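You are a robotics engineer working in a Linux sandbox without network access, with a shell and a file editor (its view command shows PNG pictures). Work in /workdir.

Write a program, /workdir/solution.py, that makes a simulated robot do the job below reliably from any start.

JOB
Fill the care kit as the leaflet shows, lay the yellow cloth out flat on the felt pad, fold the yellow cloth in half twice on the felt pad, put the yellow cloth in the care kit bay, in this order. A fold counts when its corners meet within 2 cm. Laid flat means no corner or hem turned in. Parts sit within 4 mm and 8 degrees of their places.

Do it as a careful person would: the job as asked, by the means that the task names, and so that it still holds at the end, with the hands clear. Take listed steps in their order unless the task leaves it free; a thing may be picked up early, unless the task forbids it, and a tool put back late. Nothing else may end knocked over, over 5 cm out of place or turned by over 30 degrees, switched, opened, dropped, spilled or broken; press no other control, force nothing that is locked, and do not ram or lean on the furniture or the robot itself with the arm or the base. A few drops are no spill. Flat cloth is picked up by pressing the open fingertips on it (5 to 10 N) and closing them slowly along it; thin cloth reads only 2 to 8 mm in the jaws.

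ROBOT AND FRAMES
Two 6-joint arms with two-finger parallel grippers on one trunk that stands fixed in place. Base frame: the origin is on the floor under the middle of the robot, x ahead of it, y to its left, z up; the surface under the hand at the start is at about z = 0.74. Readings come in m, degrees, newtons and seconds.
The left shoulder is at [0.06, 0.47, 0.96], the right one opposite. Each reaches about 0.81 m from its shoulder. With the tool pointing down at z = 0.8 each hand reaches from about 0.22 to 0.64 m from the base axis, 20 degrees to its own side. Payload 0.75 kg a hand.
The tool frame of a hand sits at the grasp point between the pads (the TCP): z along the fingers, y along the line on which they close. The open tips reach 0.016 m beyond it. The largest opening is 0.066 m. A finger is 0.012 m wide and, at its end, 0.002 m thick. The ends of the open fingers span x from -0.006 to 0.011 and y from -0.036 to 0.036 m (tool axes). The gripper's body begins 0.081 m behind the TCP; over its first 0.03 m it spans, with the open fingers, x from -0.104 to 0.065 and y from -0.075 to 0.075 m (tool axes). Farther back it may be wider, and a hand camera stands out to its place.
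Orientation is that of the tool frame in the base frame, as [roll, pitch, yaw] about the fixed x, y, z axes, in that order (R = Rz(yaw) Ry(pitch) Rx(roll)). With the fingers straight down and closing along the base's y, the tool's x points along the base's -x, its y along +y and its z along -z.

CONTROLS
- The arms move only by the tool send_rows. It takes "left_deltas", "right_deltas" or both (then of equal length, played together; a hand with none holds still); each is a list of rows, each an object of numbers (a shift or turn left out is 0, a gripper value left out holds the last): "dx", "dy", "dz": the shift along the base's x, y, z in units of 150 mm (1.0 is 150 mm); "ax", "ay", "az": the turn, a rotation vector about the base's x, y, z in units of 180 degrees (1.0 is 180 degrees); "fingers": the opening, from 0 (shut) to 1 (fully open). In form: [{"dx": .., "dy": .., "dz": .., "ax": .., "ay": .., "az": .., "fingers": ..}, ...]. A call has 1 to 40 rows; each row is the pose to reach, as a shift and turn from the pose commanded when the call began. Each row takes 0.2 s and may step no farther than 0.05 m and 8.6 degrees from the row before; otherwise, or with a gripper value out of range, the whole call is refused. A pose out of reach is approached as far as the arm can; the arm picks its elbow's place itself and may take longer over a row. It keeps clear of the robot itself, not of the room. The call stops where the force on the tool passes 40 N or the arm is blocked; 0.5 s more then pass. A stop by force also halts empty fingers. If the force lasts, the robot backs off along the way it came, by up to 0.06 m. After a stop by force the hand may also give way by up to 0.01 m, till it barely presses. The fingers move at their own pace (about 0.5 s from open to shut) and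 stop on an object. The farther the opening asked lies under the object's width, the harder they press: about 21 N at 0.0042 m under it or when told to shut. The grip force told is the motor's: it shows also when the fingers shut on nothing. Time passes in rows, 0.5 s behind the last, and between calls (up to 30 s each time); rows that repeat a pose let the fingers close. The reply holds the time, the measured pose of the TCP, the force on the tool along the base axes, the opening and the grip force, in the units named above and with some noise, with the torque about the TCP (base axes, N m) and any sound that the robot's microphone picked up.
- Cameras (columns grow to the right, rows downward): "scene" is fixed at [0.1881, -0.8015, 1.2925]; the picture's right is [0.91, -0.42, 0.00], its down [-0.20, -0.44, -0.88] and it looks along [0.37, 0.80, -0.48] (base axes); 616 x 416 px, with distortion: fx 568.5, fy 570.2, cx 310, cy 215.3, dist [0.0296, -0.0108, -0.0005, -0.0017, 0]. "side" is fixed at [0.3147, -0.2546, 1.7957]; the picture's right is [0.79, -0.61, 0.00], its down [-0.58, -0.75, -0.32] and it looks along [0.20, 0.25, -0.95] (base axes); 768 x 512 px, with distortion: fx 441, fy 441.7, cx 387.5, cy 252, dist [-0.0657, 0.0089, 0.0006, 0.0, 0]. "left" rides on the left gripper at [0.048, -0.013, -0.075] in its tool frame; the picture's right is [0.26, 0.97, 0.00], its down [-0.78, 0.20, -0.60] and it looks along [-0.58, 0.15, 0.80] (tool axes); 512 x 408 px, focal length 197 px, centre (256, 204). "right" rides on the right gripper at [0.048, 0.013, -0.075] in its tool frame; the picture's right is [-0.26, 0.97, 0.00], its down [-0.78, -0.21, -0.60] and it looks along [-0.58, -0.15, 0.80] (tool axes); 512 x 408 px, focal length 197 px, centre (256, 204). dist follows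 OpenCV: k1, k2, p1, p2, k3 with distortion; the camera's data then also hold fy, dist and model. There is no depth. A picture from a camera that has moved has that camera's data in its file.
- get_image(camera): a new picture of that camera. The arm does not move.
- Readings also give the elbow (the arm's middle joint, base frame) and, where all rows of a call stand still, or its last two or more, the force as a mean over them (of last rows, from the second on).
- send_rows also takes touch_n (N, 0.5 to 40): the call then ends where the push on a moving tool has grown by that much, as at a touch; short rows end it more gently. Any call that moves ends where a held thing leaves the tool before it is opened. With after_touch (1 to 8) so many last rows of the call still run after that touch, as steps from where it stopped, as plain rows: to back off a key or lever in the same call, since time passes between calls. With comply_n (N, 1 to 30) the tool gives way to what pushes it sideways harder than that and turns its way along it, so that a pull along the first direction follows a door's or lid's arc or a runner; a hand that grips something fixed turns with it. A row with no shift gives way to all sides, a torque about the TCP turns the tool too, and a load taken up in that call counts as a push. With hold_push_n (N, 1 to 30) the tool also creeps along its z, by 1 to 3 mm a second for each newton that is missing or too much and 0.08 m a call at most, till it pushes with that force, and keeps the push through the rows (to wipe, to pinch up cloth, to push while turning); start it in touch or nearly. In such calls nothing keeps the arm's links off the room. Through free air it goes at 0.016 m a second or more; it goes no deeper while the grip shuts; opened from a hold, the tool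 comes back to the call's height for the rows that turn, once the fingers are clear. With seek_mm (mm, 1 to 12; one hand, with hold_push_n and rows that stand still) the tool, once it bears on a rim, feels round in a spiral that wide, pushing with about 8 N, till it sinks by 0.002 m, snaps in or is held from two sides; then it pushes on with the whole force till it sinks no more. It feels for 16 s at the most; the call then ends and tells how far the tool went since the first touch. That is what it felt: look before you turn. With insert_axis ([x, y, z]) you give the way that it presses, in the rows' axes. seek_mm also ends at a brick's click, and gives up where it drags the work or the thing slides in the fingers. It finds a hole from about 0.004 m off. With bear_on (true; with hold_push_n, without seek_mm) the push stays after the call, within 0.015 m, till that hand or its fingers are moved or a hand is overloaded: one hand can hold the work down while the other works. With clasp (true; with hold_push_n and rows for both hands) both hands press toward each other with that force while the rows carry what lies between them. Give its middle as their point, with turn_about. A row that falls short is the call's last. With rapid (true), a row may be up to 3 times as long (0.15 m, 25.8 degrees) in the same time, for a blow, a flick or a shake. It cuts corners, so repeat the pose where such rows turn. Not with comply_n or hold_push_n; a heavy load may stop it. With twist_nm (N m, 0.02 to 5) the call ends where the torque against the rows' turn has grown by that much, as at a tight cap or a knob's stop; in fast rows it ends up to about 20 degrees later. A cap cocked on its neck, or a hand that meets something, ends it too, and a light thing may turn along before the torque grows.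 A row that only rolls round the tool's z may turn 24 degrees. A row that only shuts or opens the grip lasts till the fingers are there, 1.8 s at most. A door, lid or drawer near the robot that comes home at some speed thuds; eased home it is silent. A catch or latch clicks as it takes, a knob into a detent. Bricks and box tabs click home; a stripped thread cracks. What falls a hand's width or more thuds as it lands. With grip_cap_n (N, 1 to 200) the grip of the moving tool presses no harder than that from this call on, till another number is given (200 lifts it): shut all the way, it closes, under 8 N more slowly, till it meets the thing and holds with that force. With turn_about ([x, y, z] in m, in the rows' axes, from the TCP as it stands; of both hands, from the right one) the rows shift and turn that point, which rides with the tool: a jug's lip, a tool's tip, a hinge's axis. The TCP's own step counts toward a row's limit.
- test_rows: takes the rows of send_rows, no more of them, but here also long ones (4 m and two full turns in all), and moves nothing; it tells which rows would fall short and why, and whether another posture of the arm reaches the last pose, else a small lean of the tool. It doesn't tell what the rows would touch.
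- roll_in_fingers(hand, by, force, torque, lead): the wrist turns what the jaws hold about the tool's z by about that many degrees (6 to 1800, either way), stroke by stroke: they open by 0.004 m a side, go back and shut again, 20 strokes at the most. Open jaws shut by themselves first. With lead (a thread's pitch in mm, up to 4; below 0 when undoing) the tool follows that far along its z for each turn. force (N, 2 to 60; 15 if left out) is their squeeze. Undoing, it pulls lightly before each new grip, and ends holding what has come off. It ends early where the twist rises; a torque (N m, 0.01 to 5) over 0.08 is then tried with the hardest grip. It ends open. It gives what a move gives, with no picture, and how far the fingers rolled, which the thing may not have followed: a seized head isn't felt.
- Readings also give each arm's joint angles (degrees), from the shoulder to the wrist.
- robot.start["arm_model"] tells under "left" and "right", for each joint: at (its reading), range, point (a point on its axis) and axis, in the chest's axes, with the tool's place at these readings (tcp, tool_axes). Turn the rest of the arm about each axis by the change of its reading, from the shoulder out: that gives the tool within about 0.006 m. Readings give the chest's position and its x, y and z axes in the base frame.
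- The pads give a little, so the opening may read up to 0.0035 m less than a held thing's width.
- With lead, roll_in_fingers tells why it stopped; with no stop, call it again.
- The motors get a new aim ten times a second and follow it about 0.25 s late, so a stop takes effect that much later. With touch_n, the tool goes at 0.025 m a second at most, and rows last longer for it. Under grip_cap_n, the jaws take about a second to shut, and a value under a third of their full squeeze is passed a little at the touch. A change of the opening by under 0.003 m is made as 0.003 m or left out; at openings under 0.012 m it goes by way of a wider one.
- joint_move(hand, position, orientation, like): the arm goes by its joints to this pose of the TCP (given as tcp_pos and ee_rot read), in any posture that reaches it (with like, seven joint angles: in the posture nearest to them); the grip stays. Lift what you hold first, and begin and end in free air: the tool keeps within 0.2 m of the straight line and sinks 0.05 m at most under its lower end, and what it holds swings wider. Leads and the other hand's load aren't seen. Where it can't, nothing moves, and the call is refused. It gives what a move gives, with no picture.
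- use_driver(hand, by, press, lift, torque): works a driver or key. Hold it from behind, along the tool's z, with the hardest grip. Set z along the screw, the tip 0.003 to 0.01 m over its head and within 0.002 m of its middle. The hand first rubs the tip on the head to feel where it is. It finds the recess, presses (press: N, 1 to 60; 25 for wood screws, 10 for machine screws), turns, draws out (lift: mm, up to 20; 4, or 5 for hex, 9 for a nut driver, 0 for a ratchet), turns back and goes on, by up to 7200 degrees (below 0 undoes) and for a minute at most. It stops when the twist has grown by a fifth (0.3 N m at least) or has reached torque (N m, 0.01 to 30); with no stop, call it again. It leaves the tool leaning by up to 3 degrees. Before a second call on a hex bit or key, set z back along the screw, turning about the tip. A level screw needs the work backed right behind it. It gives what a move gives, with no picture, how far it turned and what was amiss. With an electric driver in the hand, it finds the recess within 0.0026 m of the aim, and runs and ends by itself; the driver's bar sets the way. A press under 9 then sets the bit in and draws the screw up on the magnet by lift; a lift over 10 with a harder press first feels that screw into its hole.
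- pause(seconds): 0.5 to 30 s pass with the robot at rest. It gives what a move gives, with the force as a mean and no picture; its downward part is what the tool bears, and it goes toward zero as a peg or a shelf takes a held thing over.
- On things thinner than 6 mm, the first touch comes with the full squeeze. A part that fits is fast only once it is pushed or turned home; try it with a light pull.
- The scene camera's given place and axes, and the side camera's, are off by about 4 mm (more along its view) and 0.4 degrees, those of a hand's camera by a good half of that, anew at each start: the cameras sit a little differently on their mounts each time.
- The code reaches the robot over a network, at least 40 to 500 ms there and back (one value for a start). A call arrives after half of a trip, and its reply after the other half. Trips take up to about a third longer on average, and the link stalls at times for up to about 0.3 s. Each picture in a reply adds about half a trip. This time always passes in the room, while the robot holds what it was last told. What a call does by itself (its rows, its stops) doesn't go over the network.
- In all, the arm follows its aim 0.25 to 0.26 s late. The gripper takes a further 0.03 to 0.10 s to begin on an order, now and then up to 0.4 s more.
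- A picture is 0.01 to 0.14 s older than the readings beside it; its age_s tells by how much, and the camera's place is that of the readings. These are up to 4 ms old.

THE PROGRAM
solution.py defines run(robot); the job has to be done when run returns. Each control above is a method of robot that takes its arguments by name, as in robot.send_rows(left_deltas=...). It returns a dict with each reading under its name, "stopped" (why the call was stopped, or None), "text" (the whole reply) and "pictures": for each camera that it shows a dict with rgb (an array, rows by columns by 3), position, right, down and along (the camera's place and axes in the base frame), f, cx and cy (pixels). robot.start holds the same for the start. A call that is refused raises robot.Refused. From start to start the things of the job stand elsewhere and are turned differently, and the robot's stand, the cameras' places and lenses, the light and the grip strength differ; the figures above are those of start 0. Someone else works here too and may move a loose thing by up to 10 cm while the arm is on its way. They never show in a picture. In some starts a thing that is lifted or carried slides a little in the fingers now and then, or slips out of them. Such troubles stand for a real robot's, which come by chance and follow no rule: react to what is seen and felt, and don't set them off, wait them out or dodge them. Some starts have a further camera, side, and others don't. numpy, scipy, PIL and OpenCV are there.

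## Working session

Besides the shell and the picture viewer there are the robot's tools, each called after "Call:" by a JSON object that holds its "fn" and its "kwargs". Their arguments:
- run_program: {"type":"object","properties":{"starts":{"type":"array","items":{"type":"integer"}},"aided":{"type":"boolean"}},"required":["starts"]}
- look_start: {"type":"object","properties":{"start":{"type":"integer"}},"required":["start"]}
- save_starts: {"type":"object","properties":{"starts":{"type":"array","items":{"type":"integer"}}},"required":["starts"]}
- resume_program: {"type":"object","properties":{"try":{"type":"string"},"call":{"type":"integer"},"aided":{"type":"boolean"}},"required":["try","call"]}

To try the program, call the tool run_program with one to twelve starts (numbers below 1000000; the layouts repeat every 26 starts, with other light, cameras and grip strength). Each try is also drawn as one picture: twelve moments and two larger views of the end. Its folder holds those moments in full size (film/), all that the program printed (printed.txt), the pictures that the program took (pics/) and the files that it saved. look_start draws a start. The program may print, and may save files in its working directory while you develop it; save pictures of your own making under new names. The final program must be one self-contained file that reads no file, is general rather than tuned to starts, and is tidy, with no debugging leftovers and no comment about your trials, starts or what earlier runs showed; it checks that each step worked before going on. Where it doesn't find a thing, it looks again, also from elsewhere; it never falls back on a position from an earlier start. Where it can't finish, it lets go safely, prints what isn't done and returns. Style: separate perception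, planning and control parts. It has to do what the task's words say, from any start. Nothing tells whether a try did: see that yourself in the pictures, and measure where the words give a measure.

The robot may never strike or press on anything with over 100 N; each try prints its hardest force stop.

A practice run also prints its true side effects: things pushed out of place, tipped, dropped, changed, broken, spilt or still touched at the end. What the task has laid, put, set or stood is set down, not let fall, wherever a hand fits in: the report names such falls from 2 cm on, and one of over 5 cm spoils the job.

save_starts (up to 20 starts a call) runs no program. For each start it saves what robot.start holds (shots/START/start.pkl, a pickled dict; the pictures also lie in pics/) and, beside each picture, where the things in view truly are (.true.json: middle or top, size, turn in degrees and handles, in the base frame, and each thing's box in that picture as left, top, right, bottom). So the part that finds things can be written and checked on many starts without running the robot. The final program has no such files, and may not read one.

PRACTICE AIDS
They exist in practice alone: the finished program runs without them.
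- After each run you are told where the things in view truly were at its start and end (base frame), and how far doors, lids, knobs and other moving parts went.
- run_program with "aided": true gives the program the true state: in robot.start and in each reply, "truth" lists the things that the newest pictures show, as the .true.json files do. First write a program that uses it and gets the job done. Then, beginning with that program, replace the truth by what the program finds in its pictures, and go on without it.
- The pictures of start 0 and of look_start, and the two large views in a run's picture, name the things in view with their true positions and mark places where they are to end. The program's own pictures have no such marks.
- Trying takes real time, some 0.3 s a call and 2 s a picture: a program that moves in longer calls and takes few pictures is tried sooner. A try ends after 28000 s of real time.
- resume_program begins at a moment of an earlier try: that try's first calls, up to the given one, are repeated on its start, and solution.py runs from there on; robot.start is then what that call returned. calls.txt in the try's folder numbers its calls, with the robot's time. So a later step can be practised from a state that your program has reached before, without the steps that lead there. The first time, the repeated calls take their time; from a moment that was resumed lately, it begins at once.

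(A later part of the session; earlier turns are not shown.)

```bash
cd /workdir/dev; cat src/d_zcloth.py src/e_zcloth.py
```

```text
# ======================================================================================
# Planning: postures for hands that work on the cloth, and lanes to lay it down in
# ======================================================================================

INSET = 0.036       # how far along its two hems a corner is held
PINCH_GAP = 0.042
BITES = {1: 0.021, 2: 0.02, 4: 0.025}      # how far inside their edge so many layers are scooped up


def nip(tip, inward, dip=0.0):
    """The pose of a pinched spot of the cloth. Its x points into the cloth, and dips by an angle."""
    return Pose(rot_z(inward) @ rot_y(dip), np.array(tip, float))


def tip_of(pose):
    return pose.apply(TIPS)


def pinch_spot(corner, scene):
    depth = INSET * np.sqrt(2) if corner.angle < 130 * DEG else 0.022
    return nip(scene.ground(corner.point + corner.inward * depth), bearing(corner.inward))


def pinch_stroke(corner, scene):
    """The spots at which a pinch begins and ends. At a corner the hand goes inward as it shuts, not to pull on the hems."""
    spot = pinch_spot(corner, scene)
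    return spot.shifted(-corner.inward * PINCH_GAP / 2 * (corner.angle < 130 * DEG)), spot


def farthest(kin, spots):
    return max(spots, key=lambda spot: np.linalg.norm(spot.p - kin.shoulder))


def pinch_cost(arm, corner, scene):
    """How awkward it is for an arm to pinch a corner; infinite where it can't, or the fingers have no room."""
    stroke, things = pinch_stroke(corner, scene), scene.others("pad")
    fingers = stroke[1].apply(list(itertools.product((-0.03, 0.01), (-0.033, 0.033), [0.01])))
    costs = pinch_options(arm.kin, farthest(arm.kin, stroke), things)[1]
    return min(costs, default=np.inf) if room(fingers, things).min() > 0.002 else np.inf


def tip_options(kin, tip, R, costs, things, near=None, turn=0.0):
    """The best postures that bring the fingertips to a point in one of many rotations, and their costs.

    They are near to a given posture, and leave room for a later turn about the vertical."""
    postures, span = kin.postures(R, tip - R @ TIPS)
    postures = postures[:, 0]
    roll = np.maximum(np.abs(postures[:, 5]), np.abs(postures[:, 5] - kin.side * turn))
    costs = costs + (np.maximum(0, span - 0.58) / 0.012) ** 2 + (postures[:, 3] / (60 * DEG)) ** 2
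    costs += (np.maximum(0, 25 * DEG - postures[:, 4]) / (10 * DEG)) ** 2 + (roll / (110 * DEG)) ** 4
    if near is not None:
        costs += (((postures - near)[:, 3:] / (50 * DEG)) ** 2).sum(1)
    usable = np.flatnonzero(kin.within_limits(postures) & (span < 0.598) & (postures[:, 4] > 6 * DEG) & (postures[:, 0] < 73.5 * DEG))
    ranks = np.unique(np.geomspace(1, 4000, 600).astype(int)) - 1
    best = usable[np.argsort(costs[usable])[ranks[ranks < len(usable)]]]
    _, joints, R, tcp = kin.chain(postures[best])
    body = room(BODY_POINTS @ R.swapaxes(-1, -2) + tcp[:, None], things).min(1)
    forearm = room(np.linspace(joints[:, 2], joints[:, 3], 8, axis=1), things).min(1) - FOREARM_RADIUS
    space = np.minimum(body, forearm)
    costs = costs[best] + (np.maximum(0, 0.02 - space) / 0.006) ** 2
    return postures[best][space > 0.005], costs[space > 0.005]


def pinch_options(kin, spot, things, turn=0.0):
    """Postures to pinch or press a spot in: the jaws close level and about across its x."""
    skew, lean, back = np.array(list(itertools.product(range(-45, 46, 5), range(-40, 56, 2), (0, 180)))).T
    R = tool_rotation(spot.yaw + (skew + back) * DEG, lean * DEG)
    return tip_options(kin, spot.p, R, (skew / 14) ** 2 + (lean / 25) ** 2 + back / 120, things, turn=turn)


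def scoop_options(kin, spot, things, tilt, sides=(-90, 90), skews=range(-25, 26, 5)):
    """Postures to scoop up an edge in: the jaws close about along the spot's x, the inner finger raised by a tilt."""
    side, skew, lean = np.array(list(itertools.product(sides if kin.side < 0 else (-90, 90), skews, range(-40, 56, 2)))).T
    closing = rot_z(spot.yaw + skew * DEG)
    R = closing @ rot_y(-tilt) @ tool_rotation(side * DEG, lean * DEG)
    return tip_options(kin, spot.p, R, (skew / 7) ** 2 + (lean / 25) ** 2, things)


def carry_options(kin, spot, grip, things, near, ease):
    """Postures to hold a spot in. The lower it is, the closer the hand keeps to the rotation that it asks for."""
    turn, out, aside = np.array(list(itertools.product(range(-60, 61, 12), range(-36, 100, 4), range(-40, 41, 10)))).T * DEG
    outward = unit((spot.p - kin.shoulder) * [1, 1, 0])
    R = rot_exp(out[:, None] * np.cross(outward, UP) + aside[:, None] * outward) @ rot_z(turn) @ spot.R @ grip
    slack = np.interp(spot.p[2] - FELT, [0.02, 0.12], [12 * DEG, 30 * DEG]) * ease
    return tip_options(kin, spot.p, R, (turn ** 2 + out ** 2 + aside ** 2) / slack ** 2, things, near)


def gripper_balls(kin, postures):
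    _, _, R, tcp = kin.chain(postures)
    return BALLS[:, :3] @ R.swapaxes(-1, -2) + tcp[:, None]


def side_by_side(options):
    """From each arm's postures and costs, the cheapest choice that keeps the grippers apart: (cost, postures)."""
    if not all(len(costs) for _, costs in options.values()):
        return np.inf, None
    if len(options) == 1:
        (arm, (postures, costs)), = options.items()
        return costs.min(), {arm: postures[np.argmin(costs)]}
    one, other = (gripper_balls(arm.kin, postures) for arm, (postures, _) in options.items())
    apart = np.min([cdist(one[:, i], other[:, j]) - BALLS[i, 3] - BALLS[j, 3]
                    for i, j in itertools.product(range(len(BALLS)), repeat=2)], axis=0)
    costs = np.add.outer(*[costs for _, costs in options.values()]) + (np.maximum(0, 0.03 - apart) / 0.008) ** 2
    costs[apart < 0.008] = np.inf
    choice = np.unravel_index(np.argmin(costs), costs.shape)
    return costs[choice], {arm: postures[i] for (arm, (postures, _)), i in zip(options.items(), choice)}


def tip_line(ways, pace):
    """For arms that move in step from one posture to another: the postures that keep the tips on straight lines."""
    ends = {arm: [arm.kin.forward(posture) @ Pose(np.eye(3), TIPS) for posture in way] for arm, way in ways.items()}
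    steps = {arm: start.step_to(end) for arm, (start, end) in ends.items()}
    count = int(max(max(np.linalg.norm(step[3:]) / pace, np.linalg.norm(step[:3]) / (6 * DEG)) for step in steps.values())) + 1
    lines = {}
    for arm, step in steps.items():
        poses = [ends[arm][0].nudged(step * share) for share in np.arange(1, count + 1) / count]
        lines[arm] = [arm.kin.postures(pose.R, pose.apply(-TIPS))[0][0] for pose in poses]
    return lines


def halfway(start, end):
    """A stop between two stops: well over the table, and with two hands as far apart as they are."""
    tips = np.array([[stop[arm].p for arm in end] for stop in (start, end)])
    across = tips[:, -1] - tips[:, 0]
    half = unit(across.sum(0)) * np.linalg.norm(across, axis=1).min() / 2
    middle = np.maximum(tips.mean((0, 1)), [0, -np.inf, FELT + (0.22 if len(end) == 2 else 0.36)])
    return {arm: Pose(start[arm].nudged(start[arm].step_to(end[arm]) / 2).R, middle + side * half) for arm, side in zip(end, (-1, 1))}


def overreach(kin, tips, spare=0.0):
    """How far fingertips lie outside of what an arm reaches with ease, and with some to spare."""
    way = tips - kin.shoulder
    distance = np.linalg.norm(way[..., :2], axis=-1)
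    limit = np.interp(tips[..., 2] - FELT, [0, 0.05, 0.11, 0.2], [0.70, 0.745, 0.775, 0.79])
    inward = (kin.side * np.arctan2(way[..., 1], way[..., 0]) - 69 * DEG) * distance
    return np.maximum(0, np.max([distance - limit, 0.18 - distance, inward], axis=0) + spare)


@dataclass
class Lay:
    """A way to lay the cloth down, in the frame of a lane.

    The hands pass in step through `path`, as x and height, to either side of the lane's x. The cloth will run from
    the right and the left one in the directions `splay`; while it hangs, they aim in the directions `aloft`. The
    corners `area` are to lie on the bare top, and `corners` tells which hand is to pinch the cloth next, and where,
    give or take `spare`. In these points, y counts in half widths."""

    path: list
    splay: tuple
    aloft: tuple
    area: list
    corners: dict
    spare: float = 0.02
    turns: range = range(-20, 21, 5)
    dip: float = 0

    def stops(self, lane, arms, span):
        def spot(x, height, side):
            inward = np.interp(height, [0.035, 0.2], [self.splay[side], self.aloft[side]])
            return lane @ nip([x, (side - 0.5) * span, height], inward * DEG, self.dip * DEG)

        return [{arm: spot(x, height, int(arm.hand == "left")) for arm in arms} for x, height in self.path]

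    def lane(self, scene, arms, holding, span, wish):
        """The lane nearest to a wished one in which the arms reach and the cloth has room."""
        offsets = np.arange(-0.26, 0.13, 0.01)
        ways = np.array(list(itertools.product(offsets, offsets, np.array(self.turns) * DEG)))
        R, p = rot_z(ways[:, 2]) @ wish.R, wish.p + ways * [1, 1, 0]

        def placed(points):
            return np.array(points, float) @ R.swapaxes(-1, -2) + p[:, None]

        def flat(points):
            return np.c_[points, np.zeros(len(points))] * [1, span / 2 + INSET, 0]

        costs, tall = ((ways / [0.06, 0.06, 8 * DEG]) ** 2).sum(1), scene.others("pad", "tray")
        for arm in holding:
            tips = placed([stop[arm].p for stop in self.stops(upright(0, 0, 0), holding, span)])
            costs += (overreach(arm.kin, tips).max(1) / 0.002) ** 2
            costs += sum((np.maximum(0, 0.045 - thing.distance(tips[:, -2:]).min(1)) / 0.003) ** 2 for thing in tall)
        for arm in [arm for arm in arms if arm.hand in self.corners]:
            corner = placed(flat([self.corners[arm.hand]]))[:, 0]
            costs += (overreach(arm.kin, corner, self.spare) / 0.005) ** 2 + (np.maximum(0, 0.04 - scene.from_pad_edge(corner)) / 0.012) ** 2
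        area = flat(self.area)
        area = np.linspace(area, np.roll(area, 1, 0), 6, endpoint=False).reshape(-1, 3)
        area = np.vstack([area, (area + area.mean(0)) / 2])
        area, mirrored = placed(area), placed(area * [1, -1, 1])
        costs += 150 * np.clip((0.025 - scene.from_tray(area)) / 0.04, 0, 1).mean(1)
        for points, give in ((area, 0.003), (mirrored, 0.01)):
            costs += sum((np.maximum(0, 0.025 - thing.distance(points + UP * 0.03).min(1)) / give) ** 2 for thing in tall)
        costs += (np.maximum(0, scene.table_edge + 0.015 - area[..., 0].min(1)) / 0.008) ** 2
        best = np.argmin(costs)
        LOG("lane", p[best].round(3), round(bearing(R[best][:, 0]) / DEG), round(costs[best], 1))
        return Pose(R[best], scene.ground(p[best]))


def _across(near, far):
    return [(near, -1), (far, -1), (far, 1), (near, 1)]


_NEAR_CORNERS = {"right": (INSET, -0.75), "left": (INSET, 0.75)}
# From any one point: the corner farthest from it lands first, and is drawn out straight.
TRAIL = Lay([(-0.07, 0.45), (-0.04, 0.39), (0.16, 0.2), (0.30, 0.13)], (-170, -150), (-170, -150),
            [(0.01, -1), (0.15, -1.5), (0.15, 1.5), (0.01, 1)], {"right": (0.15, 0)}, 0.03)
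# From any two points far apart: a corner comes to point away from the robot.
TRIANGLE = Lay([(0.27, 0.27), (0.27, 0.22), (0.20, 0.18), (0.04, 0.035), (0, 0.012)], (60, -60), (60, -60),
               [(0, -1), (0.22, 0), (0, 1)], {"left": (0.15, 0)})
# With a corner in the left hand: its neighbour lands open where the right hand reaches it.
SLANT = Lay([(-0.075, 0.29), (-0.075, 0.25), (-0.01, 0.215), (0.13, 0.09), (0.13, 0.05)], (15, -135), (15, -135),
            [(-0.01, 1), (-0.01, 0.4), (0.1, 0.4), (0.25, 1)], {"right": (INSET, 0.8)}, 0.045, range(0, 16, 5))
# From two neighbouring corners: all of it lands flat.
FLAT = Lay([(0.335, 0.29), (0.335, 0.25), (0.265, 0.215), (0.08, 0.035), (INSET, 0.007)], (45, -45), (45, -80),
           _across(0, 0.31), _NEAR_CORNERS)
# Its far hem stays down all the while, so that it can't curl: it is drawn back, and rolls over as the hands go forward.
HALF = Lay([(-0.06, 0.11), (-0.11, 0.225), (0, 0.235), (0.10, 0.23), (0.14, 0.12), (0.12, 0.09)], (0, 0), (0, 0), _across(0, 0.15), {})
ONTO_HEM = Lay([(BITES[1] + 0.012, 0.03), (BITES[1], 0.007)], (0, 0), (0, 0), _across(0, 0.15), {}, dip=-35)


def near_corners(cloth, right_arm, left_arm, scene):
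    """Two open corners, one for each arm, that lie a side apart with the cloth spread beyond them; or None."""
    for right, left in itertools.permutations([corner for corner in cloth.corners if corner.flaw < 1.3], 2):
        across = left.point - right.point
        onward = unit(np.cross(across, UP))
        if (0.88 < np.linalg.norm(across) / CLOTH_SIDE < 1.03 and across[1] > 0.15 and cloth.area > 0.7 * CLOTH_SIDE ** 2
                and ((cloth.outline - right.point) @ onward).min() > -0.035
                and pinch_cost(right_arm, right, scene) + pinch_cost(left_arm, left, scene) < 25):
            return {right_arm: right, left_arm: left}
    return None


def apex(cloth, lane, held, arm, scene):
    """The most promising corner that points along a lane, far from a held point."""
    def cost(corner):
        distance = np.linalg.norm(corner.point - held)
        return max(corner.flaw, 0.8) - min(corner.lengths.min(), 0.08) / 0.06 + max(0, abs(distance - 0.22) - 0.04) / 0.04

    options = [corner for corner in cloth.corners if corner.flaw < 2.6 and np.linalg.norm(corner.point - held) > 0.15
               and lane.local(corner.point)[0] > 0.1 and corner.inward @ lane.R[:, 0] < -0.3 and pinch_cost(arm, corner, scene) < 25]
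    return min(options, key=cost, default=cloth.tip(lane.R[:, 0]))


def neighbour(cloth, held, arm, scene):
    """The open corner from which a whole hem runs to a held one, with the cloth on its right; or None."""
    options = [corner for corner in cloth.corners if corner.flaw < 1.5 and 0.21 < np.linalg.norm(corner.point - held) < 0.265
               and abs(wrap(bearing(held - corner.point) - bearing(corner.inward) - 41 * DEG)) < 15 * DEG
               and corner.lengths[1] > 0.09 and pinch_cost(arm, corner, scene) < 25]
    return min(options, key=lambda corner: corner.flaw, default=None)


def first_pinch(cloth, arm, scene, attempt):
    """Where to take up a heap: at best a hem near a corner that lies open, else any corner or edge. Later attempts vary."""
    options = [(3 + min(corner.flaw, 3), corner) for corner in cloth.corners]
    options += [(7, cloth.tip(heading_vector(turn * DEG))) for turn in range(0, 360, 45)]
    for corner in cloth.corners:
        for edge, other, length in zip(corner.edges, corner.edges[::-1], corner.lengths):
            along = min(length - 0.027, 0.06)
            if corner.flaw < 1.2 and along > 0.03:
                hem = Corner.straight(corner.point + edge * along, unit(other - edge * (other @ edge)))
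                options.append((corner.flaw + (0.06 - along) / 0.03, hem))
    costs = [cost + RANDOM.uniform(0, attempt - 1) + pinch_cost(arm, corner, scene) / 8 for cost, corner in options]
    return options[np.argmin(costs)][1]


def hem_spots(cloth, scene, inset=0.042):
    """Where the right and the left hand scoop up the near hem."""
    right, _, _, left = (corner.point for corner in cloth.quadrangle())
    along = unit((left - right) * [1, 1, 0])
    inward = np.cross(along, UP)
    spots = [nip(scene.ground(point + inward * BITES[1]), bearing(inward)) for point in (right + along * inset, left - along * inset)]
    return [spot.shifted(inward * (BITES[1] - cloth.depth(spot))) for spot in spots]


def arch(strip, scene, share=0.36):
    """Where to scoop up the right end of a strip, and the stops that turn it over onto the left end."""
    near, far, far_goal, near_goal = (corner.point for corner in strip.quadrangle())
    way = unit(near_goal - near)
    start = scene.ground(near + share * (far - near) + way * BITES[2])
    end = scene.ground(near_goal + unit(far_goal - near_goal) * share * np.linalg.norm(far - near) - way * BITES[2])
    path = [(0.02, 0.02, 10), (0.1, 0.04, 35), (0.3, 0.05, 50), (0.6, 0.05, 50), (0.9, 0.045, 50), (1, 0.035, 45), (1, 0.011, 40)]
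    return nip(start, bearing(way)), [nip(start + (end - start) * done + UP * height, bearing(way), dip * DEG) for done, height, dip in path]


def drag(start, bay, right_arm, left_arm, things):
    """The arm that draws the folded cloth on from a spot by its crease, and its stops.

    Where neither arm reaches both ends, the left one brings it to the side of the tray."""
    def spots(path):
        path = [nip(start.p + UP * 0.02, start.yaw)] + [bay @ nip([0, y, z], 90 * DEG) for y, z in path if y < bay.local(start.p)[1] - 0.01]
        return path + [path[-1].raised(-0.012)]

    into_bay = spots([(0.14, 0.035), (0.10, 0.045), (0.02, 0.04), (-0.042, 0.025)])
    if overreach(left_arm.kin, into_bay[-1].p) < 0.022:
        return left_arm, into_bay
    if len(scoop_options(right_arm.kin, start, things, 3 * DEG)[0]):
        return right_arm, into_bay
    return left_arm, spots([(TRAY.solids[0].half[1] + 0.042 + BITES[4], 0.018)])


# ======================================================================================
# Control: hands that pinch the cloth, carry it and slide it
# ======================================================================================


class Pinches:
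    """The hands that hold the cloth, each with its rotation relative to the cloth at its pinch."""

    def __init__(self, scene, travel):
        self.scene, self.travel, self.grips = scene, travel, {}

    @property
    def obstacles(self):
        return self.scene.others("pad")

    def standing(self):
        return {arm: (arm.posture[None], np.zeros(1)) for arm in self.grips}

    def choose(self, strokes, options, *arguments):
        """For each arm a posture, and the poses of its tool along a stroke, clear of a hand that holds the cloth already."""
        ends = {arm: farthest(arm.kin, stroke) for arm, stroke in strokes.items()}
        cost, postures = side_by_side(self.standing() | {arm: options(arm.kin, end, self.obstacles, *arguments) for arm, end in ends.items()})
        if not np.isfinite(cost):
            raise Mishap("the cloth is out of reach")
        LOG("  choose", round(cost, 1), [(postures[arm] / DEG).round().tolist() for arm in strokes])
        return {arm: (postures[arm], *[arm.kin.forward(postures[arm]).shifted(spot.p - ends[arm].p) for spot in stroke])
                for arm, stroke in strokes.items()}

    def hover(self, arm, tool, posture, gap):
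        """Goes over a pose of the tool, and tells what is seen from there."""
        over = arm.kin.inverse(tool.raised(0.07), posture, reach=0.604, margin=DEG)
        if over is None:
            raise Mishap("the cloth is out of reach")
        arm.grip(gap)
        self.travel(arm, over)
        return Cloth([self.scene.look(arm)], self.scene)

    @staticmethod
    def press(arm, tool, push):
        arm.glide(tool.raised(0.02), tool.raised(0.005), pace=0.02)
        arm.settle(tool.raised(0.005), TIPS, 0.0012, 1)
        arm.glide(tool, pace=0.01, push=-UP * push)

    @staticmethod
    def sweep(arm, start, end, gap, push):
        """Works the fingers slowly to an opening, pressed down, while the tool goes from one pose to another."""
        first, last = (arm.kin.inverse(pose, arm.posture, reach=0.6045, margin=DEG) for pose in (start, end))
        if first is None or last is None:
            raise Mishap("the cloth is out of reach")
        gaps = np.r_[np.linspace(arm.gap, gap, int(abs(gap - arm.gap) / 0.005) + 2)[1:], gap]
        postures = first + (last - first) * ((gaps - arm.gap) / (gap - arm.gap))[:, None]
        force = (unit(end.p - start.p) * [1, 1, 0] * 0.8 - UP) * push
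        try:
            perform({arm: [arm.lead(posture, np.sign(last - first), force) for posture in postures]}, list(gaps))
        except Interrupted:
            arm.grip(gap)

    def pinch(self, corners, turn=0.0):
        """Pinches corners, a finger on each side of the line that halves them."""
        strokes = {arm: pinch_stroke(corner, self.scene) for arm, corner in corners.items()}
        for arm, (posture, wide, shut) in self.choose(strokes, pinch_options, turn).items():
            corner, shift = corners[arm], np.zeros(3)
            for gap, push in ((PINCH_GAP, 5), (PINCH_GAP + 0.006, 8), (PINCH_GAP + 0.012, 8)):
                seen = self.hover(arm, wide.shifted(shift), posture, gap)
                closer = seen.corner_near(corner.point + shift, 0.022) if corner.angle < np.pi else None
                if closer and closer.flaw < max(1, corner.flaw):
                    shift = (closer.point - corner.point) * [1, 1, 0]
                elif not seen.covers(tip_of(shut) + shift, 0.006):
                    raise Mishap("the corner is no longer where it was")
                self.press(arm, wide.shifted(shift), push)
                self.sweep(arm, wide.shifted(shift), shut.shifted(shift), 0, push)
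                LOG("  pinch", arm.hand, closer and round(closer.flaw, 1), TRUE(corner.point + shift), ((tip_of(arm.pose) - tip_of(shut) - shift) * 1000).round().tolist(), "gap", arm.gap)
                if self.holds(arm):
                    break
                arm.glide(arm.pose.raised(0.03))
            self.grips[arm] = strokes[arm][1].R.T @ shut.R
            self.check(arm)
        self.carry([self.now(0.025)])

    def scoop(self, cloth, spots, layers, sides=(-90, 90), push=5):
        """The inner finger holds the cloth down at a spot, and the outer one sweeps the edge up against it."""
        bite, tilt = BITES[layers], (0.9 + 0.5 * layers) * DEG
        gap = bite + 0.019
        strokes = {arm: (spot.shifted(-spot.R[:, 0] * gap / 2), spot) for arm, spot in spots.items()}
        for arm, (posture, _, shut) in self.choose(strokes, scoop_options, tilt, sides).items():
            spot, inward = spots[arm], shut.R[:, 1] * np.sign(shut.R[:, 1] @ spots[arm].R[:, 0])
            wide = shut.shifted(inward * [-1, -1, 1] * gap / 2)
            for deeper in (0, 0.002, 0.004):
                seen = self.hover(arm, wide, posture, gap)
                shift = bite + deeper - seen.depth(spot)
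                if not seen.agrees(cloth) or abs(shift) > 0.02:
                    raise Mishap("the cloth is no longer where it was")
                self.press(arm, wide.shifted(spot.R[:, 0] * shift), push)
                self.sweep(arm, wide.shifted(spot.R[:, 0] * shift), shut.shifted(spot.R[:, 0] * shift), 0, push)
                LOG("  scoop", arm.hand, round(shift * 1000), ((tip_of(arm.pose) - spot.p) * 1000).round(1), "gap", arm.gap)
                arm.glide(arm.pose.raised(0.02), pace=0.01)
                LOG("  lifted", arm.gap)
                if arm.gap > 0.0005 + 0.0008 * layers:
                    break
                arm.glide(arm.pose.raised(-0.012), gap=gap)
            else:
                raise Mishap("the edge of the cloth can't be taken up")
            self.grips[arm] = spot.R.T @ shut.R

    def slide(self, arm, cloth, start, end, push=3):
        """Draws the cloth along under the open fingertips."""
        stroke = [nip(self.scene.ground(point), bearing(end - start)) for point in (start, end)]
        posture, first, last = self.choose({arm: stroke}, pinch_options)[arm]
        if not self.hover(arm, first, posture, OPENING).agrees(cloth):
            raise Mishap("the cloth is no longer where it was")
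        self.press(arm, first, push)
        arm.glide(last, pace=0.012, push=-UP * push)
        arm.glide(arm.pose.raised(0.01), arm.pose.raised(0.06))

    def now(self, rise=0.0):
        """The stop at which the hands are, or one above it."""
        return {arm: Pose(arm.pose.R @ grip.T, tip_of(arm.pose) + UP * rise) for arm, grip in self.grips.items()}

    @property
    def span(self):
        return np.linalg.norm(np.ptp([spot.p for spot in self.now().values()], axis=0))

    def stretch(self, arm, other):
        """Draws one hand away from the other till the cloth holds it back. Tells how far apart they may be."""
        with suppress(Interrupted):
            while self.span < 0.31:
                before, away = self.span, unit(tip_of(arm.pose) - tip_of(other.pose))
                arm.glide(arm.pose.shifted(away * 0.022), pace=0.011)
                self.check(arm, other)
                if self.span < before + 0.014:
                    break
        return self.span - 0.008

    def turn(self, arm, R):
        """Turns a hand about its fingertips, as near to a rotation as it can."""
        self.move([{arm: Pose(R @ self.grips[arm].T, tip_of(arm.pose))}], ease=0.15)

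    @staticmethod
    def holds(arm):
        return 0.0009 < arm.gap < 0.018

    def check(self, *arms):
        if not all(map(self.holds, arms)):
            raise Mishap("the cloth is not in the fingers")

    def move(self, stops, pace=0.025, ease=1.0):
        """Passes through stops, each a spot by arm. `ease` is how freely the hands may turn from what the spots ask for."""
        course = [{arm: arm.posture for arm in stops[0]}]
        for stop in stops:
            cost, postures = side_by_side(self.standing() | {
                arm: carry_options(arm.kin, spot, self.grips[arm], self.obstacles, course[-1][arm], ease) for arm, spot in stop.items()})
            if not np.isfinite(cost):
                LOG("  no way", {arm.hand: spot.p.round(3) for arm, spot in stop.items()})
                raise Mishap("the cloth can't be carried there")
            course.append(postures)
        lines = [tip_line({arm: (a[arm], b[arm]) for arm in stops[0]}, pace) for a, b in zip(course, course[1:])]
        perform({arm: arm.script([posture for line in lines for posture in line[arm]]) for arm in stops[0]})

    def carry(self, stops, pace=0.025):
        self.move(stops, pace)
        self.check(*self.grips)

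    def leave(self, stop):
        """Sets scooped edges down at a stop, and draws the opened fingers out from under them."""
        self.carry([stop], pace=0.012)
        for arm, spot in stop.items():
            arm.settle(Pose(arm.pose.R, spot.p - arm.pose.R @ TIPS), TIPS, 0.0015, 2)
        LOG("  leave", [((tip_of(arm.pose) - spot.p) * 1000).round().tolist() for arm, spot in stop.items()]); SNAP()
        for arm in stop:
            arm.grip(arm.gap + 0.012)
        backs = [{arm: spot.shifted(UP * rise - arm.pose.R[:, 2] * back) for arm, spot in self.now().items()} for back, rise in ((0.03, 0), (0.03, 0.05))]
        try:
            self.move(backs, pace=0.012, ease=0.3)
        finally:
            self.grips.clear()

    def release(self, *arms, gap=PINCH_GAP + 0.004, push=3):
        """Presses the pinches down and draws them out smooth as the fingers open; then lifts the hands."""
        for arm in arms:
            spot = self.now()[arm]
            down = arm.pose.shifted(self.scene.ground(spot.p) - spot.p)
            with suppress(Mishap):
                if push:
                    arm.glide(down, pace=0.01, push=-UP * push)
                    self.sweep(arm, down, down.shifted(-heading_vector(spot.yaw) * gap / 2), gap, push)
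            if arm.gap < gap / 2:
                arm.grip(gap)
        rises = [{arm: self.now(rise)[arm] for arm in arms} for rise in (0.012, 0.08)]
        try:
            if arms:
                self.move(rises)
        finally:
            for arm in arms:
                del self.grips[arm]


def TRUE(point):
    pass
```

```bash
cd /workdir/dev; cat src/d_planning.py src/e_control.py
```

```text
# ======================================================================================
# Planning: clearances, grasps and places to look from
# ======================================================================================

CLEAR_HEIGHT = TABLE + 0.115      # over everything on the table but the leaflet


def _wireframe(corners, spacing):
    """Points on all lines between corners."""
    points = [np.linspace(a, b, int(np.linalg.norm(b - a) / spacing) + 2) for a, b in itertools.combinations(corners, 2)]
    points = np.vstack(points)
    return points[np.unique(np.round(points / spacing), axis=0, return_index=True)[1]]


FINGER_POINTS = np.vstack([FINGER[0], _wireframe(FINGER[0], 0.005), _wireframe(FINGER[1][:6], 0.012)])
BODY_POINTS = np.vstack([_wireframe(np.array(list(itertools.product(*box.T))), 0.022) for box in GRIPPER]
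                        + [list(itertools.product(*box.T)) for box in GRIPPER])


def finger_points(gap):
    return np.vstack([(FINGER_POINTS + [0, gap / 2, 0]) * [1, side, 1] for side in (1, -1)])


class Limb:
    """An arm where it stands, as a thing for the other one to keep clear of."""

    def __init__(self, hand):
        _, joints, _, _ = hand.kin.chain(hand.posture)
        self.balls = np.vstack([hand.pose.apply(BALLS[:, :3]), np.linspace(joints[2], joints[3], 8)])
        self.radii = np.r_[BALLS[:, 3], np.full(8, FOREARM_RADIUS)] + 0.01
        self.middle, self.extent = joints[3], 0.35

    def distance(self, points):
        return (np.linalg.norm(points[..., None, :] - self.balls, axis=-1) - self.radii).min(-1)


def room(points, things, floor=TABLE):
    """How far points are from the things and from a floor."""
    free = points[..., 2] - floor
    for thing in things:
        near = np.linalg.norm(points - thing.middle, axis=-1) < thing.extent + 0.07
        free[near] = np.minimum(free[near], thing.distance(points[near]))
    return np.minimum(free, 0.07)


def clearance(kin, postures, gap, things, target=None, floor=TABLE):
    """For each posture, how far the arm keeps from the things. The fingers may be close to the target."""
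    _, joints, R, tcp = kin.chain(postures)
    around = [*things, target] if target else things
    fingers = room(finger_points(gap) @ R.swapaxes(-1, -2) + tcp[:, None], things, floor).min(1)
    body = room(BODY_POINTS @ R.swapaxes(-1, -2) + tcp[:, None], around, floor).min(1)
    forearm = room(np.linspace(joints[:, 2], joints[:, 3], 8, axis=1), around, floor).min(1) - FOREARM_RADIUS
    return np.min([fingers, body - 0.004, forearm], axis=0)


def lowest(pose, held=None):
    """The height of the lowest point of the gripper and of a thing that it holds."""
    points = [finger_points(OPENING), BODY_POINTS] + ([held.pose.apply(held.shape.corners)] if held else [])
    return pose.apply(np.vstack(points))[:, 2].min()


def aloft(arm, pose):
    """The pose raised till the hand can travel over everything, and drawn in where that is out of reach."""
    pose = pose.raised(max(0.0, CLEAR_HEIGHT - lowest(pose, arm.held)))
    wrist = pose.p - arm.kin.hand * pose.R[:, 2] - arm.kin.shoulder
    excess = np.hypot(*wrist[:2]) - np.sqrt((arm.kin.REACH - 0.002) ** 2 - wrist[2] ** 2)
    return pose.shifted(-unit(wrist * [1, 1, 0]) * max(0, excess))


def workable(kin, R, p):
    """For many poses: the handier posture, and how awkward it is (infinite where there is none)."""
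    options, span = kin.postures(R, p)
    strain = (np.abs(options[..., 3]) / (70 * DEG)) ** 2 + (np.abs(options[..., 5]) / (140 * DEG)) ** 4
    strain += np.maximum(0, 30 - np.abs(options[..., 4]) / DEG) / 10
    strain += (np.maximum(0, span - 0.57)[..., None] / 0.016) ** 2
    strain[~kin.within_limits(options) | (span > kin.REACH)[..., None] | (np.abs(options[..., 4]) < 10 * DEG)] = np.inf
    choice = np.argmin(strain, axis=-1)
    rows = np.arange(len(choice))
    return options[rows, choice], strain[rows, choice]


@dataclass
class Grasp:
    """A way to hold a part. Grasps of the same `hold` sit alike on the part, but for its symmetry."""

    arm: object
    hold: tuple
    tool: Pose
    posture: np.ndarray
    width: float
    gap: float
    cost: float


def grasps(arm, part, pose, things, spares):
    """All ways in which an arm can hold a part at a pose, the fingers open beyond it by one of the spares."""
    azimuths = range(0, 360, 10 if part.shape.round else 90)
    ways = np.array(list(itertools.product(azimuths, range(0, 91, 5), part.grips)))
    R = pose.R @ tool_rotation(ways[:, 0] * DEG, ways[:, 1] * DEG)
    p = pose.apply(UP * ways[:, 2:]) - R @ PADS
    postures, costs = workable(arm.kin, R, p)
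    raised, raised_costs = workable(arm.kin, R, p + UP * 0.08)
    costs += 2 * (np.abs(arm.kin.postures(R, p + UP * 0.12)[0] - postures[:, None]).max(-1).min(-1) > 50 * DEG)
    costs += (np.maximum(0, np.abs(ways[:, 1] - 15) - 8) / 24) ** 2 + 20 * (ways[:, 2] - part.grips[0])
    usable = np.isfinite(costs + raised_costs) & (np.abs(raised - postures).max(1) < 50 * DEG) & (np.abs(R[:, 2, 1]) < 0.2)
    widths = np.round([part.width(azimuth * DEG, height) for azimuth, _, height in ways], 4)
    found, upright_things = [], [thing for thing in things if thing.shape.height > 0.02 and thing.shape is not TRAY]
    for width in set(widths[usable]):
        left = np.flatnonzero(usable & (widths == width))
        for rank, spare in enumerate(spares):
            if not len(left):
                break
            gap = min(width + spare, OPENING)
            free = clearance(arm.kin, postures[left], gap, things, Thing(part.shape, pose))
            apart = clearance(arm.kin, postures[left], gap, upright_things, floor=0)
            fits = (free > 0.0012) & (apart > (0.0015 if spare == spares[-1] else 0.007))
            crowding = np.maximum(0, 0.008 - free) / 0.006 + (np.maximum(0, 0.009 - apart) / 0.0045) ** 2
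            for i, extra in zip(left[fits], crowding[fits]):
                facing = round(ways[i, 0] % (part.symmetry / DEG)) if part.symmetry else 0
                cost = costs[i] + extra + rank / 2 + 15 * width
                found.append(Grasp(arm, (arm.hand, facing, *ways[i, 1:]), Pose(R[i], p[i]), postures[i], width, gap, cost))
            left = left[~fits]
    return found


def pair_up(picks, places):
    """The cheapest pick and place that hold the part in the same way, as (cost, pick, place), or None."""
    picks, places = ({grasp.hold: grasp for grasp in sorted(options, key=lambda grasp: -grasp.cost)}
                     for options in (picks, places))
    pairs = [(picks[hold].cost + places[hold].cost, picks[hold], places[hold]) for hold in picks.keys() & places.keys()]
    return min(pairs, key=lambda pair: pair[0], default=None)


PICK_SPARE, PLACE_SPARE = (0.022, 0.010), (0.014, 0.005)


def free_spots(arms, part, things, count=4):
    """Some poses in which a part may be stood on the bare table, within reach of the arms."""
    spots = np.array(list(itertools.product(np.arange(0.30, 0.68, 0.02), np.arange(-0.46, 0.46, 0.02), [TABLE + 0.002])))
    space = np.min([thing.distance(spots) for thing in things], axis=0) - part.shape.radius
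    stretch = np.max([np.linalg.norm(spots - arm.kin.shoulder, axis=1) for arm in arms], axis=0)
    merit = np.where(space > 0.015, np.minimum(space, 0.07) - np.maximum(stretch, 0.55), -np.inf)
    for _ in range(count):
        spot = spots[np.argmax(merit)]
        merit[np.linalg.norm(spots - spot, axis=1) < 0.05] = -np.inf
        yield from (upright(*spot[:2], TABLE, yaw) for yaw in np.arange(0, max(part.symmetry, 0.1), 22.5 * DEG))


def plan_carry(arms, part, start, goal, things):
    """The next carry of a part toward its goal, as (pick, relay), or None.

    Where no one grasp does for both ends, the part is first stood on a free spot of the table: the relay."""
    picks = [grasp for arm in arms for grasp in grasps(arm, part, start, things, PICK_SPARE)]
    places = [grasp for arm in arms for grasp in grasps(arm, part, goal, things, PLACE_SPARE)]
    if not picks or not places:
        return None
    direct = pair_up(picks, places)
    if direct and direct[0] < 16:
        return direct[1], None
    plans = [(direct[0] - 6, direct[1], None)] if direct else []
    first, second = (min(options, key=lambda grasp: grasp.cost).arm for options in (picks, places))
    for relay in free_spots((first, second), part, things):
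        there = pair_up(picks, grasps(first, part, relay, things, PICK_SPARE))
        onward = there and pair_up(grasps(second, part, relay, things, PICK_SPARE), places)
        if onward:
            plans.append((there[0] + onward[0], there[1], relay))
    return min(plans, key=lambda plan: plan[0])[1:] if plans else None


def plan_place(pick, part, poses, things, spares):
    """The best grasp that holds a part as it was picked, at one of some poses; or None."""
    pair = pair_up([pick], [grasp for pose in poses for grasp in grasps(pick.arm, part, pose, things, spares)])
    return pair and pair[2]


def tray_can_slide(tray, shift, things):
    rim = tray.apply(Outline.of_lines(TRAY.solids[0].rim(0.002), 0.005).points)
    before, swept = rim, np.linspace(rim, rim + shift, 8)
    return swept[..., 0].min() > min(0.285, before[:, 0].min()) - 0.001 and all(
        thing.distance(swept).min() > min(0.006, thing.distance(before).min() - 0.001) for thing in things)


def plan_tray_shift(arms, parts, tray, things):
    """The least shift of the tray that brings the pockets of some parts within reach; none if no shift does."""
    def within_reach(pose, limit):
        seats = [Thing(part.shape, pose @ part.seat) for part in PARTS]
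        return all(any(grasp.cost < limit for arm in arms for grasp in grasps(
            arm, part, pose @ part.seat, [Thing(TRAY, pose)] + seats[:PARTS.index(part)], PLACE_SPARE)) for part in parts)

    if not within_reach(tray, 7):
        for length, turn in itertools.product((0.025, 0.037, 0.05, 0.065, 0.08, 0.1, 0.12, 0.14), (30, 0, -30)):
            shift = -length * heading_vector(tray.yaw + turn * DEG)
            if tray_can_slide(tray, shift, things) and within_reach(tray.shifted(shift), 5.8):
                return shift
    return np.zeros(3)


def hover_pose(kin, grasp, things):
    """Where to wait before a grasp: over it, and drawn back as far as lets the camera see the part."""
    for back in (0.04, 0.03, 0.02, 0.01):
        pose = grasp.tool.shifted(UP * (0.03 + 0.04 - back) - back * grasp.tool.R[:, 2])
        posture = kin.inverse(pose, grasp.posture)
        if posture is not None and clearance(kin, posture[None], grasp.gap, things)[0] > 0.006:
            return pose
    return grasp.tool.raised(0.06)


def viewpoint(arm, target, distance, turn=0.0, lean=5 * DEG, things=()):
    """A posture, near the wished one, whose camera sees a target over the fingers."""
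    outward = target - arm.kin.shoulder
    ways = np.array(list(itertools.product(np.arange(-120, 121, 10) * DEG, np.arange(-20, 71, 5) * DEG,
                                           distance * np.array([0.8, 0.9, 1, 1.15, 1.3, 1.6, 2]))))
    R = tool_rotation(np.arctan2(outward[1], outward[0]) + ways[:, 0], ways[:, 1])
    sight = arm.mount.R @ unit([0, -0.45, 1])
    p = target - R @ arm.mount.p - (R @ sight) * ways[:, 2:]
    postures, costs = workable(arm.kin, R, p)
    costs = 0.3 * costs + ((ways[:, 0] - turn) / 0.4) ** 2 + ((ways[:, 1] - lean) / 0.25) ** 2
    costs += (np.log(ways[:, 2] / distance) / 0.15) ** 2
    for i in np.argsort(costs)[:np.isfinite(costs).sum()]:
        if lowest(Pose(R[i], p[i]), arm.held) > CLEAR_HEIGHT and clearance(arm.kin, postures[i:i + 1], OPENING, things)[0] > 0.025:
            return postures[i]
    return None


def route(kin, start, end, things, held=None):
    """The postures to swing through so that the arm, and what it holds, stay clear of the things."""
    def free(a, b):
        postures = np.linspace(a, b, int(np.abs(b - a).max() / (4 * DEG)) + 3)
        space = clearance(kin, postures, OPENING, things)
        if held:
            _, _, R, tcp = kin.chain(postures)
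            load = held.pose.apply(held.shape.corners[::3]) @ R.swapaxes(-1, -2) + tcp[:, None]
            space = np.minimum(space, room(load, things).min(1))
        return space.min() - min(0.015, space[0] - 0.002, space[-1] - 0.002)

    if free(start, end) >= 0:
        return [end]
    lifts = itertools.product(np.arange(0, 31, 6) * DEG, np.arange(-20, 21, 10) * DEG)
    vias = [(start + end) / 2 + [0, -shoulder, elbow, 0, 0, 0] for shoulder, elbow in lifts]
    vias = [via for via in vias if kin.within_limits(via) and via[2] > kin.crook + 15 * DEG]
    return [max(vias, key=lambda via: min(0, free(start, via), free(via, end))), end]


# ======================================================================================
# Control: one arm, moved to true poses in spite of its soft joints and their friction
# ======================================================================================

STIRRED = "left the tool"      # a stop that also comes where cloth only shifts in the fingers


class Mishap(Exception):
    """A step did not work out."""


class Interrupted(Mishap):
    """The robot refused a motion, or ended it early."""


class Link:
    """The robot's controls, with its newest readings and, as far as they are known, the commanded poses by hand."""

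    def __init__(self, robot):
        self.robot, self.readings, self.aims = robot, robot.start, {}

    def call(self, control, **arguments):
        try:
            self.readings = getattr(self.robot, control)(**arguments)
        except self.robot.Refused as refusal:
            return f"refused: {refusal}"
        if self.readings["stopped"]:
            LOG("  STOPPED", self.readings["stopped"][:70])
            self.aims.clear()
        return self.readings["stopped"]

    def picture(self, camera):
        return self.robot.get_image(camera=camera)["pictures"][camera]


class Arm(Hand):
    """Moves a hand. The commanded pose leads the true one by sag and friction."""

    SAG = np.array([0, 0.175, 0.155, 1.1, 0.6, 0]) * DEG              # per N m of the links' weight
    GIVE = np.array([0.175, 0.175, 0.155, 1.1, 0.6, 1.1]) * DEG       # per N m of load
    FRICTION = np.array([0.15, 0.11, 0.36, 0.17, 0.18, 0.13]) * DEG
    LOADED_FRICTION = np.array([0, 0.11, 0, 0, 0, 0]) * DEG           # per N m of the links' weight
    NEGLIGIBLE = np.array([0.04, 0.05, 0.06, 0.15, 0.15, 0.2]) * DEG

    @property
    def aim(self):
        return self.link.aims.get(self.hand) or self.kin.forward(self.lead(self.posture, 0))

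    @property
    def lost(self):
        """Whether the part that it held has slipped out."""
        return self.held is not None and self.gap < 0.004

    def posture_for(self, pose, near):
        posture = self.kin.inverse(pose, near, reach=0.604, margin=DEG)
        if posture is None:
            raise Interrupted("a pose is out of reach")
        return posture

    def lead(self, posture, way, push=None):
        """The command under which the joints come to rest at a posture, pushing with a force at the tips."""
        torque = -self.kin.gravity_torque(posture)
        friction = self.FRICTION + self.LOADED_FRICTION * np.abs(torque)
        aim = posture - self.offsets + self.SAG * torque + way * friction
        if push is not None:
            aim = aim + self.GIVE * (self.kin.jacobian(posture)[3:].T @ push)
        return aim

    def swing(self, posture):
        """Goes by the joints to a posture, through free air."""
        aim = self.lead(posture, np.sign(posture - self.posture))
        pose = self.kin.forward(aim)
        stopped = self.link.call(
            "joint_move", hand=self.hand, position=pose.p.tolist(), like=np.insert(aim / DEG, 2, 0).tolist(),
            orientation=Rotation.from_matrix(pose.R).as_euler("xyz", degrees=True).tolist())
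        if not stopped:
            self.link.aims[self.hand] = pose
        elif stopped.startswith("refused") or (STIRRED in stopped and not self.lost):
            LOG("  by rows", stopped[:60], (self.posture / DEG).round(), (posture / DEG).round())
            self.follow(np.linspace(self.posture, posture, int(np.abs(posture - self.posture).max() / (5 * DEG)) + 2)[1:])
        else:
            raise Interrupted(stopped)

    def _send(self, aims, gaps=None):
        perform({self: aims}, gaps)

    def script(self, postures, push=None):
        """The commands that pass through postures. Each moving joint is led by its friction, and eased at the end."""
        aims, resting = [], self.posture
        for posture in postures:
            moving = np.abs(posture - resting) > self.NEGLIGIBLE
            aims.append(self.lead(posture, np.sign(posture - resting) * moving, push))
            resting = np.where(moving, posture, resting)
        return aims + [aims[-1]] + ([self.lead(resting, 0)] if push is None else [])

    def follow(self, postures, push=None, gap=None):
        aims = self.script(postures, push)
        self._send(aims, [gap] * len(aims))

    def line(self, poses, pace):
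        """The postures along straight lines through poses, at most `pace` apart."""
        near = self.posture
        postures, start = [], self.kin.forward(near)
        for end in poses:
            step = start.step_to(end)
            count = int(max(np.linalg.norm(step[3:]) / pace, np.linalg.norm(step[:3]) / (6 * DEG))) + 1
            for share in np.arange(1, count + 1) / count:
                near = self.posture_for(start.nudged(step * share), near)
                postures.append(near)
            start = end
        return postures

    def glide(self, *poses, pace=0.025, push=None, gap=None):
        self.follow(self.line(poses, pace), push, gap)

    def rise(self):
        """Straight up, slowly at first, till the hand can travel."""
        with suppress(Interrupted):
            self.glide(self.pose.raised(0.02), pace=0.007)
        self.glide(aloft(self, self.pose))

    def settle(self, pose, point, tolerance=0.0006, tries=3):
        """Edges up on a pose, by the three big joints, till a point of the tool is where that pose puts it."""
        for _ in range(tries):
            now = self.pose.apply(point)
            miss = pose.apply(point) - now
            if np.hypot(*miss[:2]) < tolerance and abs(miss[2]) < 2.5 * tolerance:
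                break
            axes, points, _, _ = self.kin.chain(self.posture)
            levers = np.vstack([np.cross(axes, now - points)[:3].T, 0.02 * np.eye(3)])
            change = np.linalg.lstsq(levers, np.r_[miss, 0, 0, 0], rcond=None)[0]
            self.follow([self.posture + np.r_[change, 0, 0, 0]])

    def grip(self, gap):
        """Sets the opening, with the arm at ease."""
        self._send([self.lead(self.posture, 0)] * 2, [None, gap])


def perform(scripts, gaps=None):
    """Sends each arm its commanded postures as rows, in step. It goes on where a thing has stirred in the fingers."""
    arms, stirs = list(scripts), 0
    link = arms[0].link
    rows = [([arm.kin.forward(posture) for arm, posture in zip(arms, postures)], gap)
            for postures, gap in zip(zip(*scripts.values()), gaps or itertools.repeat(None))]
    while rows:
        origins = [arm.aim for arm in arms]
        rows = list(in_short_steps(origins, rows))
        batch = rows[:40]
        stopped = link.call("send_rows", **{arm.hand + "_deltas": [as_row(origins[i].step_to(aims[i]), gap) for aims, gap in batch]
                                            for i, arm in enumerate(arms)})
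        if not stopped:
            link.aims.update(zip([arm.hand for arm in arms], batch[-1][0]))
            rows = rows[len(batch):]
        elif STIRRED in stopped and stirs < 8 and not any(arm.lost for arm in arms):
            row = re.search(r"row (\d+)", stopped)
            rows, stirs = rows[min(int(row[1]) if row else len(batch), len(rows) - 1):], stirs + 1
        else:
            raise Interrupted(stopped)


def in_short_steps(last, rows):
    """Rows of poses and an opening, with more put in where a step is too long."""
    for aims, gap in rows:
        steps = np.array([a.step_to(b) for a, b in zip(last, aims)])
        count = int((np.linalg.norm(steps.reshape(-1, 2, 3), axis=2) / [7.5 * DEG, 0.044]).max()) + 1
        for done in range(1, count + 1):
            yield [aim.nudged(step * done / count) for aim, step in zip(last, steps)], gap
        last = aims


def as_row(step, gap):
    row = dict(zip(["ax", "ay", "az", "dx", "dy", "dz"], (step / np.repeat([np.pi, 0.15], 3)).tolist()))
    return row if gap is None else row | {"fingers": float(np.clip(gap / OPENING, 0, 1))}
```

```bash
cd /workdir/dev; cat sum.sh; cat m_c1.py m_fill.py m_r.py; cat rec.py ck.py off.py; ls ../runs | sed 's/_.*//' | uniq -c | tail -16
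```

```text
#!/bin/bash
cd /workdir; date +%T; for d in runs/$1*; do echo "== ${d##*_}" $(grep -E "^shape|^\[|MISHAP|DONE|TIME|below|  span|STOPPED.*force|by rows" $d/log.txt | sed -E 's/^shape ([0-9.]+) \[([0-9. ]*)\] .* \(([0-9.]+), \[\[.*\]\], \[([0-9]+), ([0-9]+), ([0-9]+), ([0-9]+), ([0-9]+), ([0-9]+)\]\)/<\3 \4,\5,\9>/; s/^\[([0-9]+)\] t=[0-9]+ (catch|take_|lay_)?/\1:/; s/lowest/lo/; s/neighbour/nb/; s/  span 0//; s/\[\[0, 0, 0\].*\]\], //; s/STOPPED stopped in row [0-9]+ //; s/; the comman.*//; s/\.0([],])/\1/g; s/, /,/g' | cut -c1-${2:-110}); done
import sys; sys.path.insert(0,'/workdir/dev')
from cz import *
def body(J,W,r):
    if not J.scene.things: quick_survey(J); ck.save(J,r)
    cloth_loop(J,W,r,16,480)
run=main(body)
import sys; sys.path.insert(0,'/workdir/dev')
import cz
from cz import *
import dbg
def body(J,W,r):
    J.survey(); K=J.K=KitWork(J); LOG('survey done',r.last['clock'],r.n)
    try: K.fill()
    finally:
        print('missing',[p.name for p in K.missing]); cz.parts_report(); dbg.dump()
run=main(body)
import sys; sys.path.insert(0,'/workdir/dev')
from cz import *
def snap():
    r=STATE['r']; t=r.tag; r.tag='snap'; r.get_image(camera='scene'); r.tag=t; LOG('  snap',[(tip_of(a.pose)*1000).round().tolist() for a in STATE['J'].arms],(corners()*1000).round().astype(int).tolist(),r.last['left_finger_gap'],r.last['right_finger_gap'])
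lib.SNAP=snap
def body(J,W,r):
    STATE['J']=J; W.stage=0; W.fold_once(W.look(W.around,.4)); ck.save(J,r); 
    c=W.look(W.around,.3)
    if c.folds()==1:
        W.fold_again(c); W.look(W.around,.3).folds()
run=main(body,[('102_start0',143),('102_start13',133),('102_start5',157),('102_start6',221),('102_start4',192)])
"""recording wrapper round the robot (development only)"""
import pickle,time,numpy as np
MODEL=pickle.load(open('/workdir/shots/0/start.pkl','rb'))['arm_model']
class Rec:
    def __init__(s,robot):
        s._r=robot; s.Refused=robot.Refused; s.start=robot.start; s.log=[]; s.n=0; s.truth={}; s.last={k:v for k,v in robot.start.items() if k!='pictures'}; s.t0=time.time(); s.tag=''
        s._t(robot.start)
    def _t(s,r):
        for t in r.get('truth') or []: s.truth[t['name']]=t
    def __getattr__(s,name):
        f=getattr(s._r,name)
        def g(**kw):
            s.n+=1; r=f(**kw); s._t(r)
            if name=='get_image':
                c=kw['camera']; s.log.append(dict(cam=c,pic=r['pictures'][c],read=s.last,truth=dict(s.truth),tag=s.tag,n=s.n))
            else: s.last={k:v for k,v in r.items() if k not in('pictures','truth')}
            return r
        return g
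    def done(s,**extra):
        pickle.dump(dict(start=s.start,log=s.log,**extra),open('log.pkl','wb')); print('real',round(time.time()-s.t0),'sim',s.last['clock'],'calls',s.n,'pics',len(s.log))
"""checkpoints of a Job for resume_program (development only)"""
import pickle,glob,lib
def _ids():
    d={'shape:'+n:s for n,s in lib.SHAPES.items()}; d.update({'part:'+p.name:p for p in lib.PARTS}); return d
def save(job,rec,tag='',quiet=True):
    back={id(v):k for k,v in _ids().items()}; back[id(rec)]='robot'
    rec.pause(seconds=0.5)
    class P(pickle.Pickler):
        def persistent_id(s,o): return back.get(id(o))
    keep=job.link.readings; job.link.readings=None
    P(open(f'ck_{rec.n}.pkl','wb')).dump((job,rec.n,rec.truth)); job.link.readings=keep
    lib.LOG('ck',rec.n)
def load(rec,run,n):
    ids=_ids(); ids['robot']=rec
    class U(pickle.Unpickler):
        def persistent_load(s,k): return ids[k]
    job,rec.n,truth=U(open(f'/workdir/runs/{run}/ck_{n}.pkl','rb')).load(); rec.truth=truth|rec.truth
    job.link.readings=rec.start
    if not hasattr(job.link,'aims'): job.link.aims={}
    if hasattr(job,'W'): job.W.__dict__.setdefault('flattened',0); job.W.hands.__dict__.setdefault('least',{})
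    return job
def find(start,cands):
    def t(run,n): return float([l for l in open(f'/workdir/runs/{run}/calls.txt') if l.split()[0]==str(n)][0].split()[1])
    return min(cands,key=lambda c:abs(t(*c)-start['clock']))
"""offline views of a logged run (development only)"""
import sys; sys.path.insert(0,'/workdir/dev')
import pickle,glob,numpy as np,lib,ck
from lib import *
class Fake:
    Refused=Exception
    def __init__(s,start): s.start=start; s.truth={}; s.n=0
def job(run,n=None):
    D=pickle.load(open(f'/workdir/runs/{run}/log.pkl','rb'))
    ns=sorted(int(f.split('_')[-1][:-4]) for f in glob.glob(f'/workdir/runs/{run}/ck_*.pkl'))
    k=ns[-1] if n is None else ([m for m in ns if m<=n] or ns[:1])[-1]
    return ck.load(Fake(D['start']),run,k),D['log']
def view(J,e):
    J.link.readings=e['read']; arm=J.left if e['cam']=='left' else J.right
    v=View(e['pic'],arm.camera,arm.gain); v.hide_fingers(arm.pose,arm.gap); return v
def K(e): return np.array(e['truth']['yellow cloth']['own_corners'])
      1 097
      1 098
      1 099
     12 100
     12 101
     12 102
      1 103
      1 104
      1 105
      1 106
      1 107
      1 108
      1 109
      1 110
     10 111
      2 112
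```

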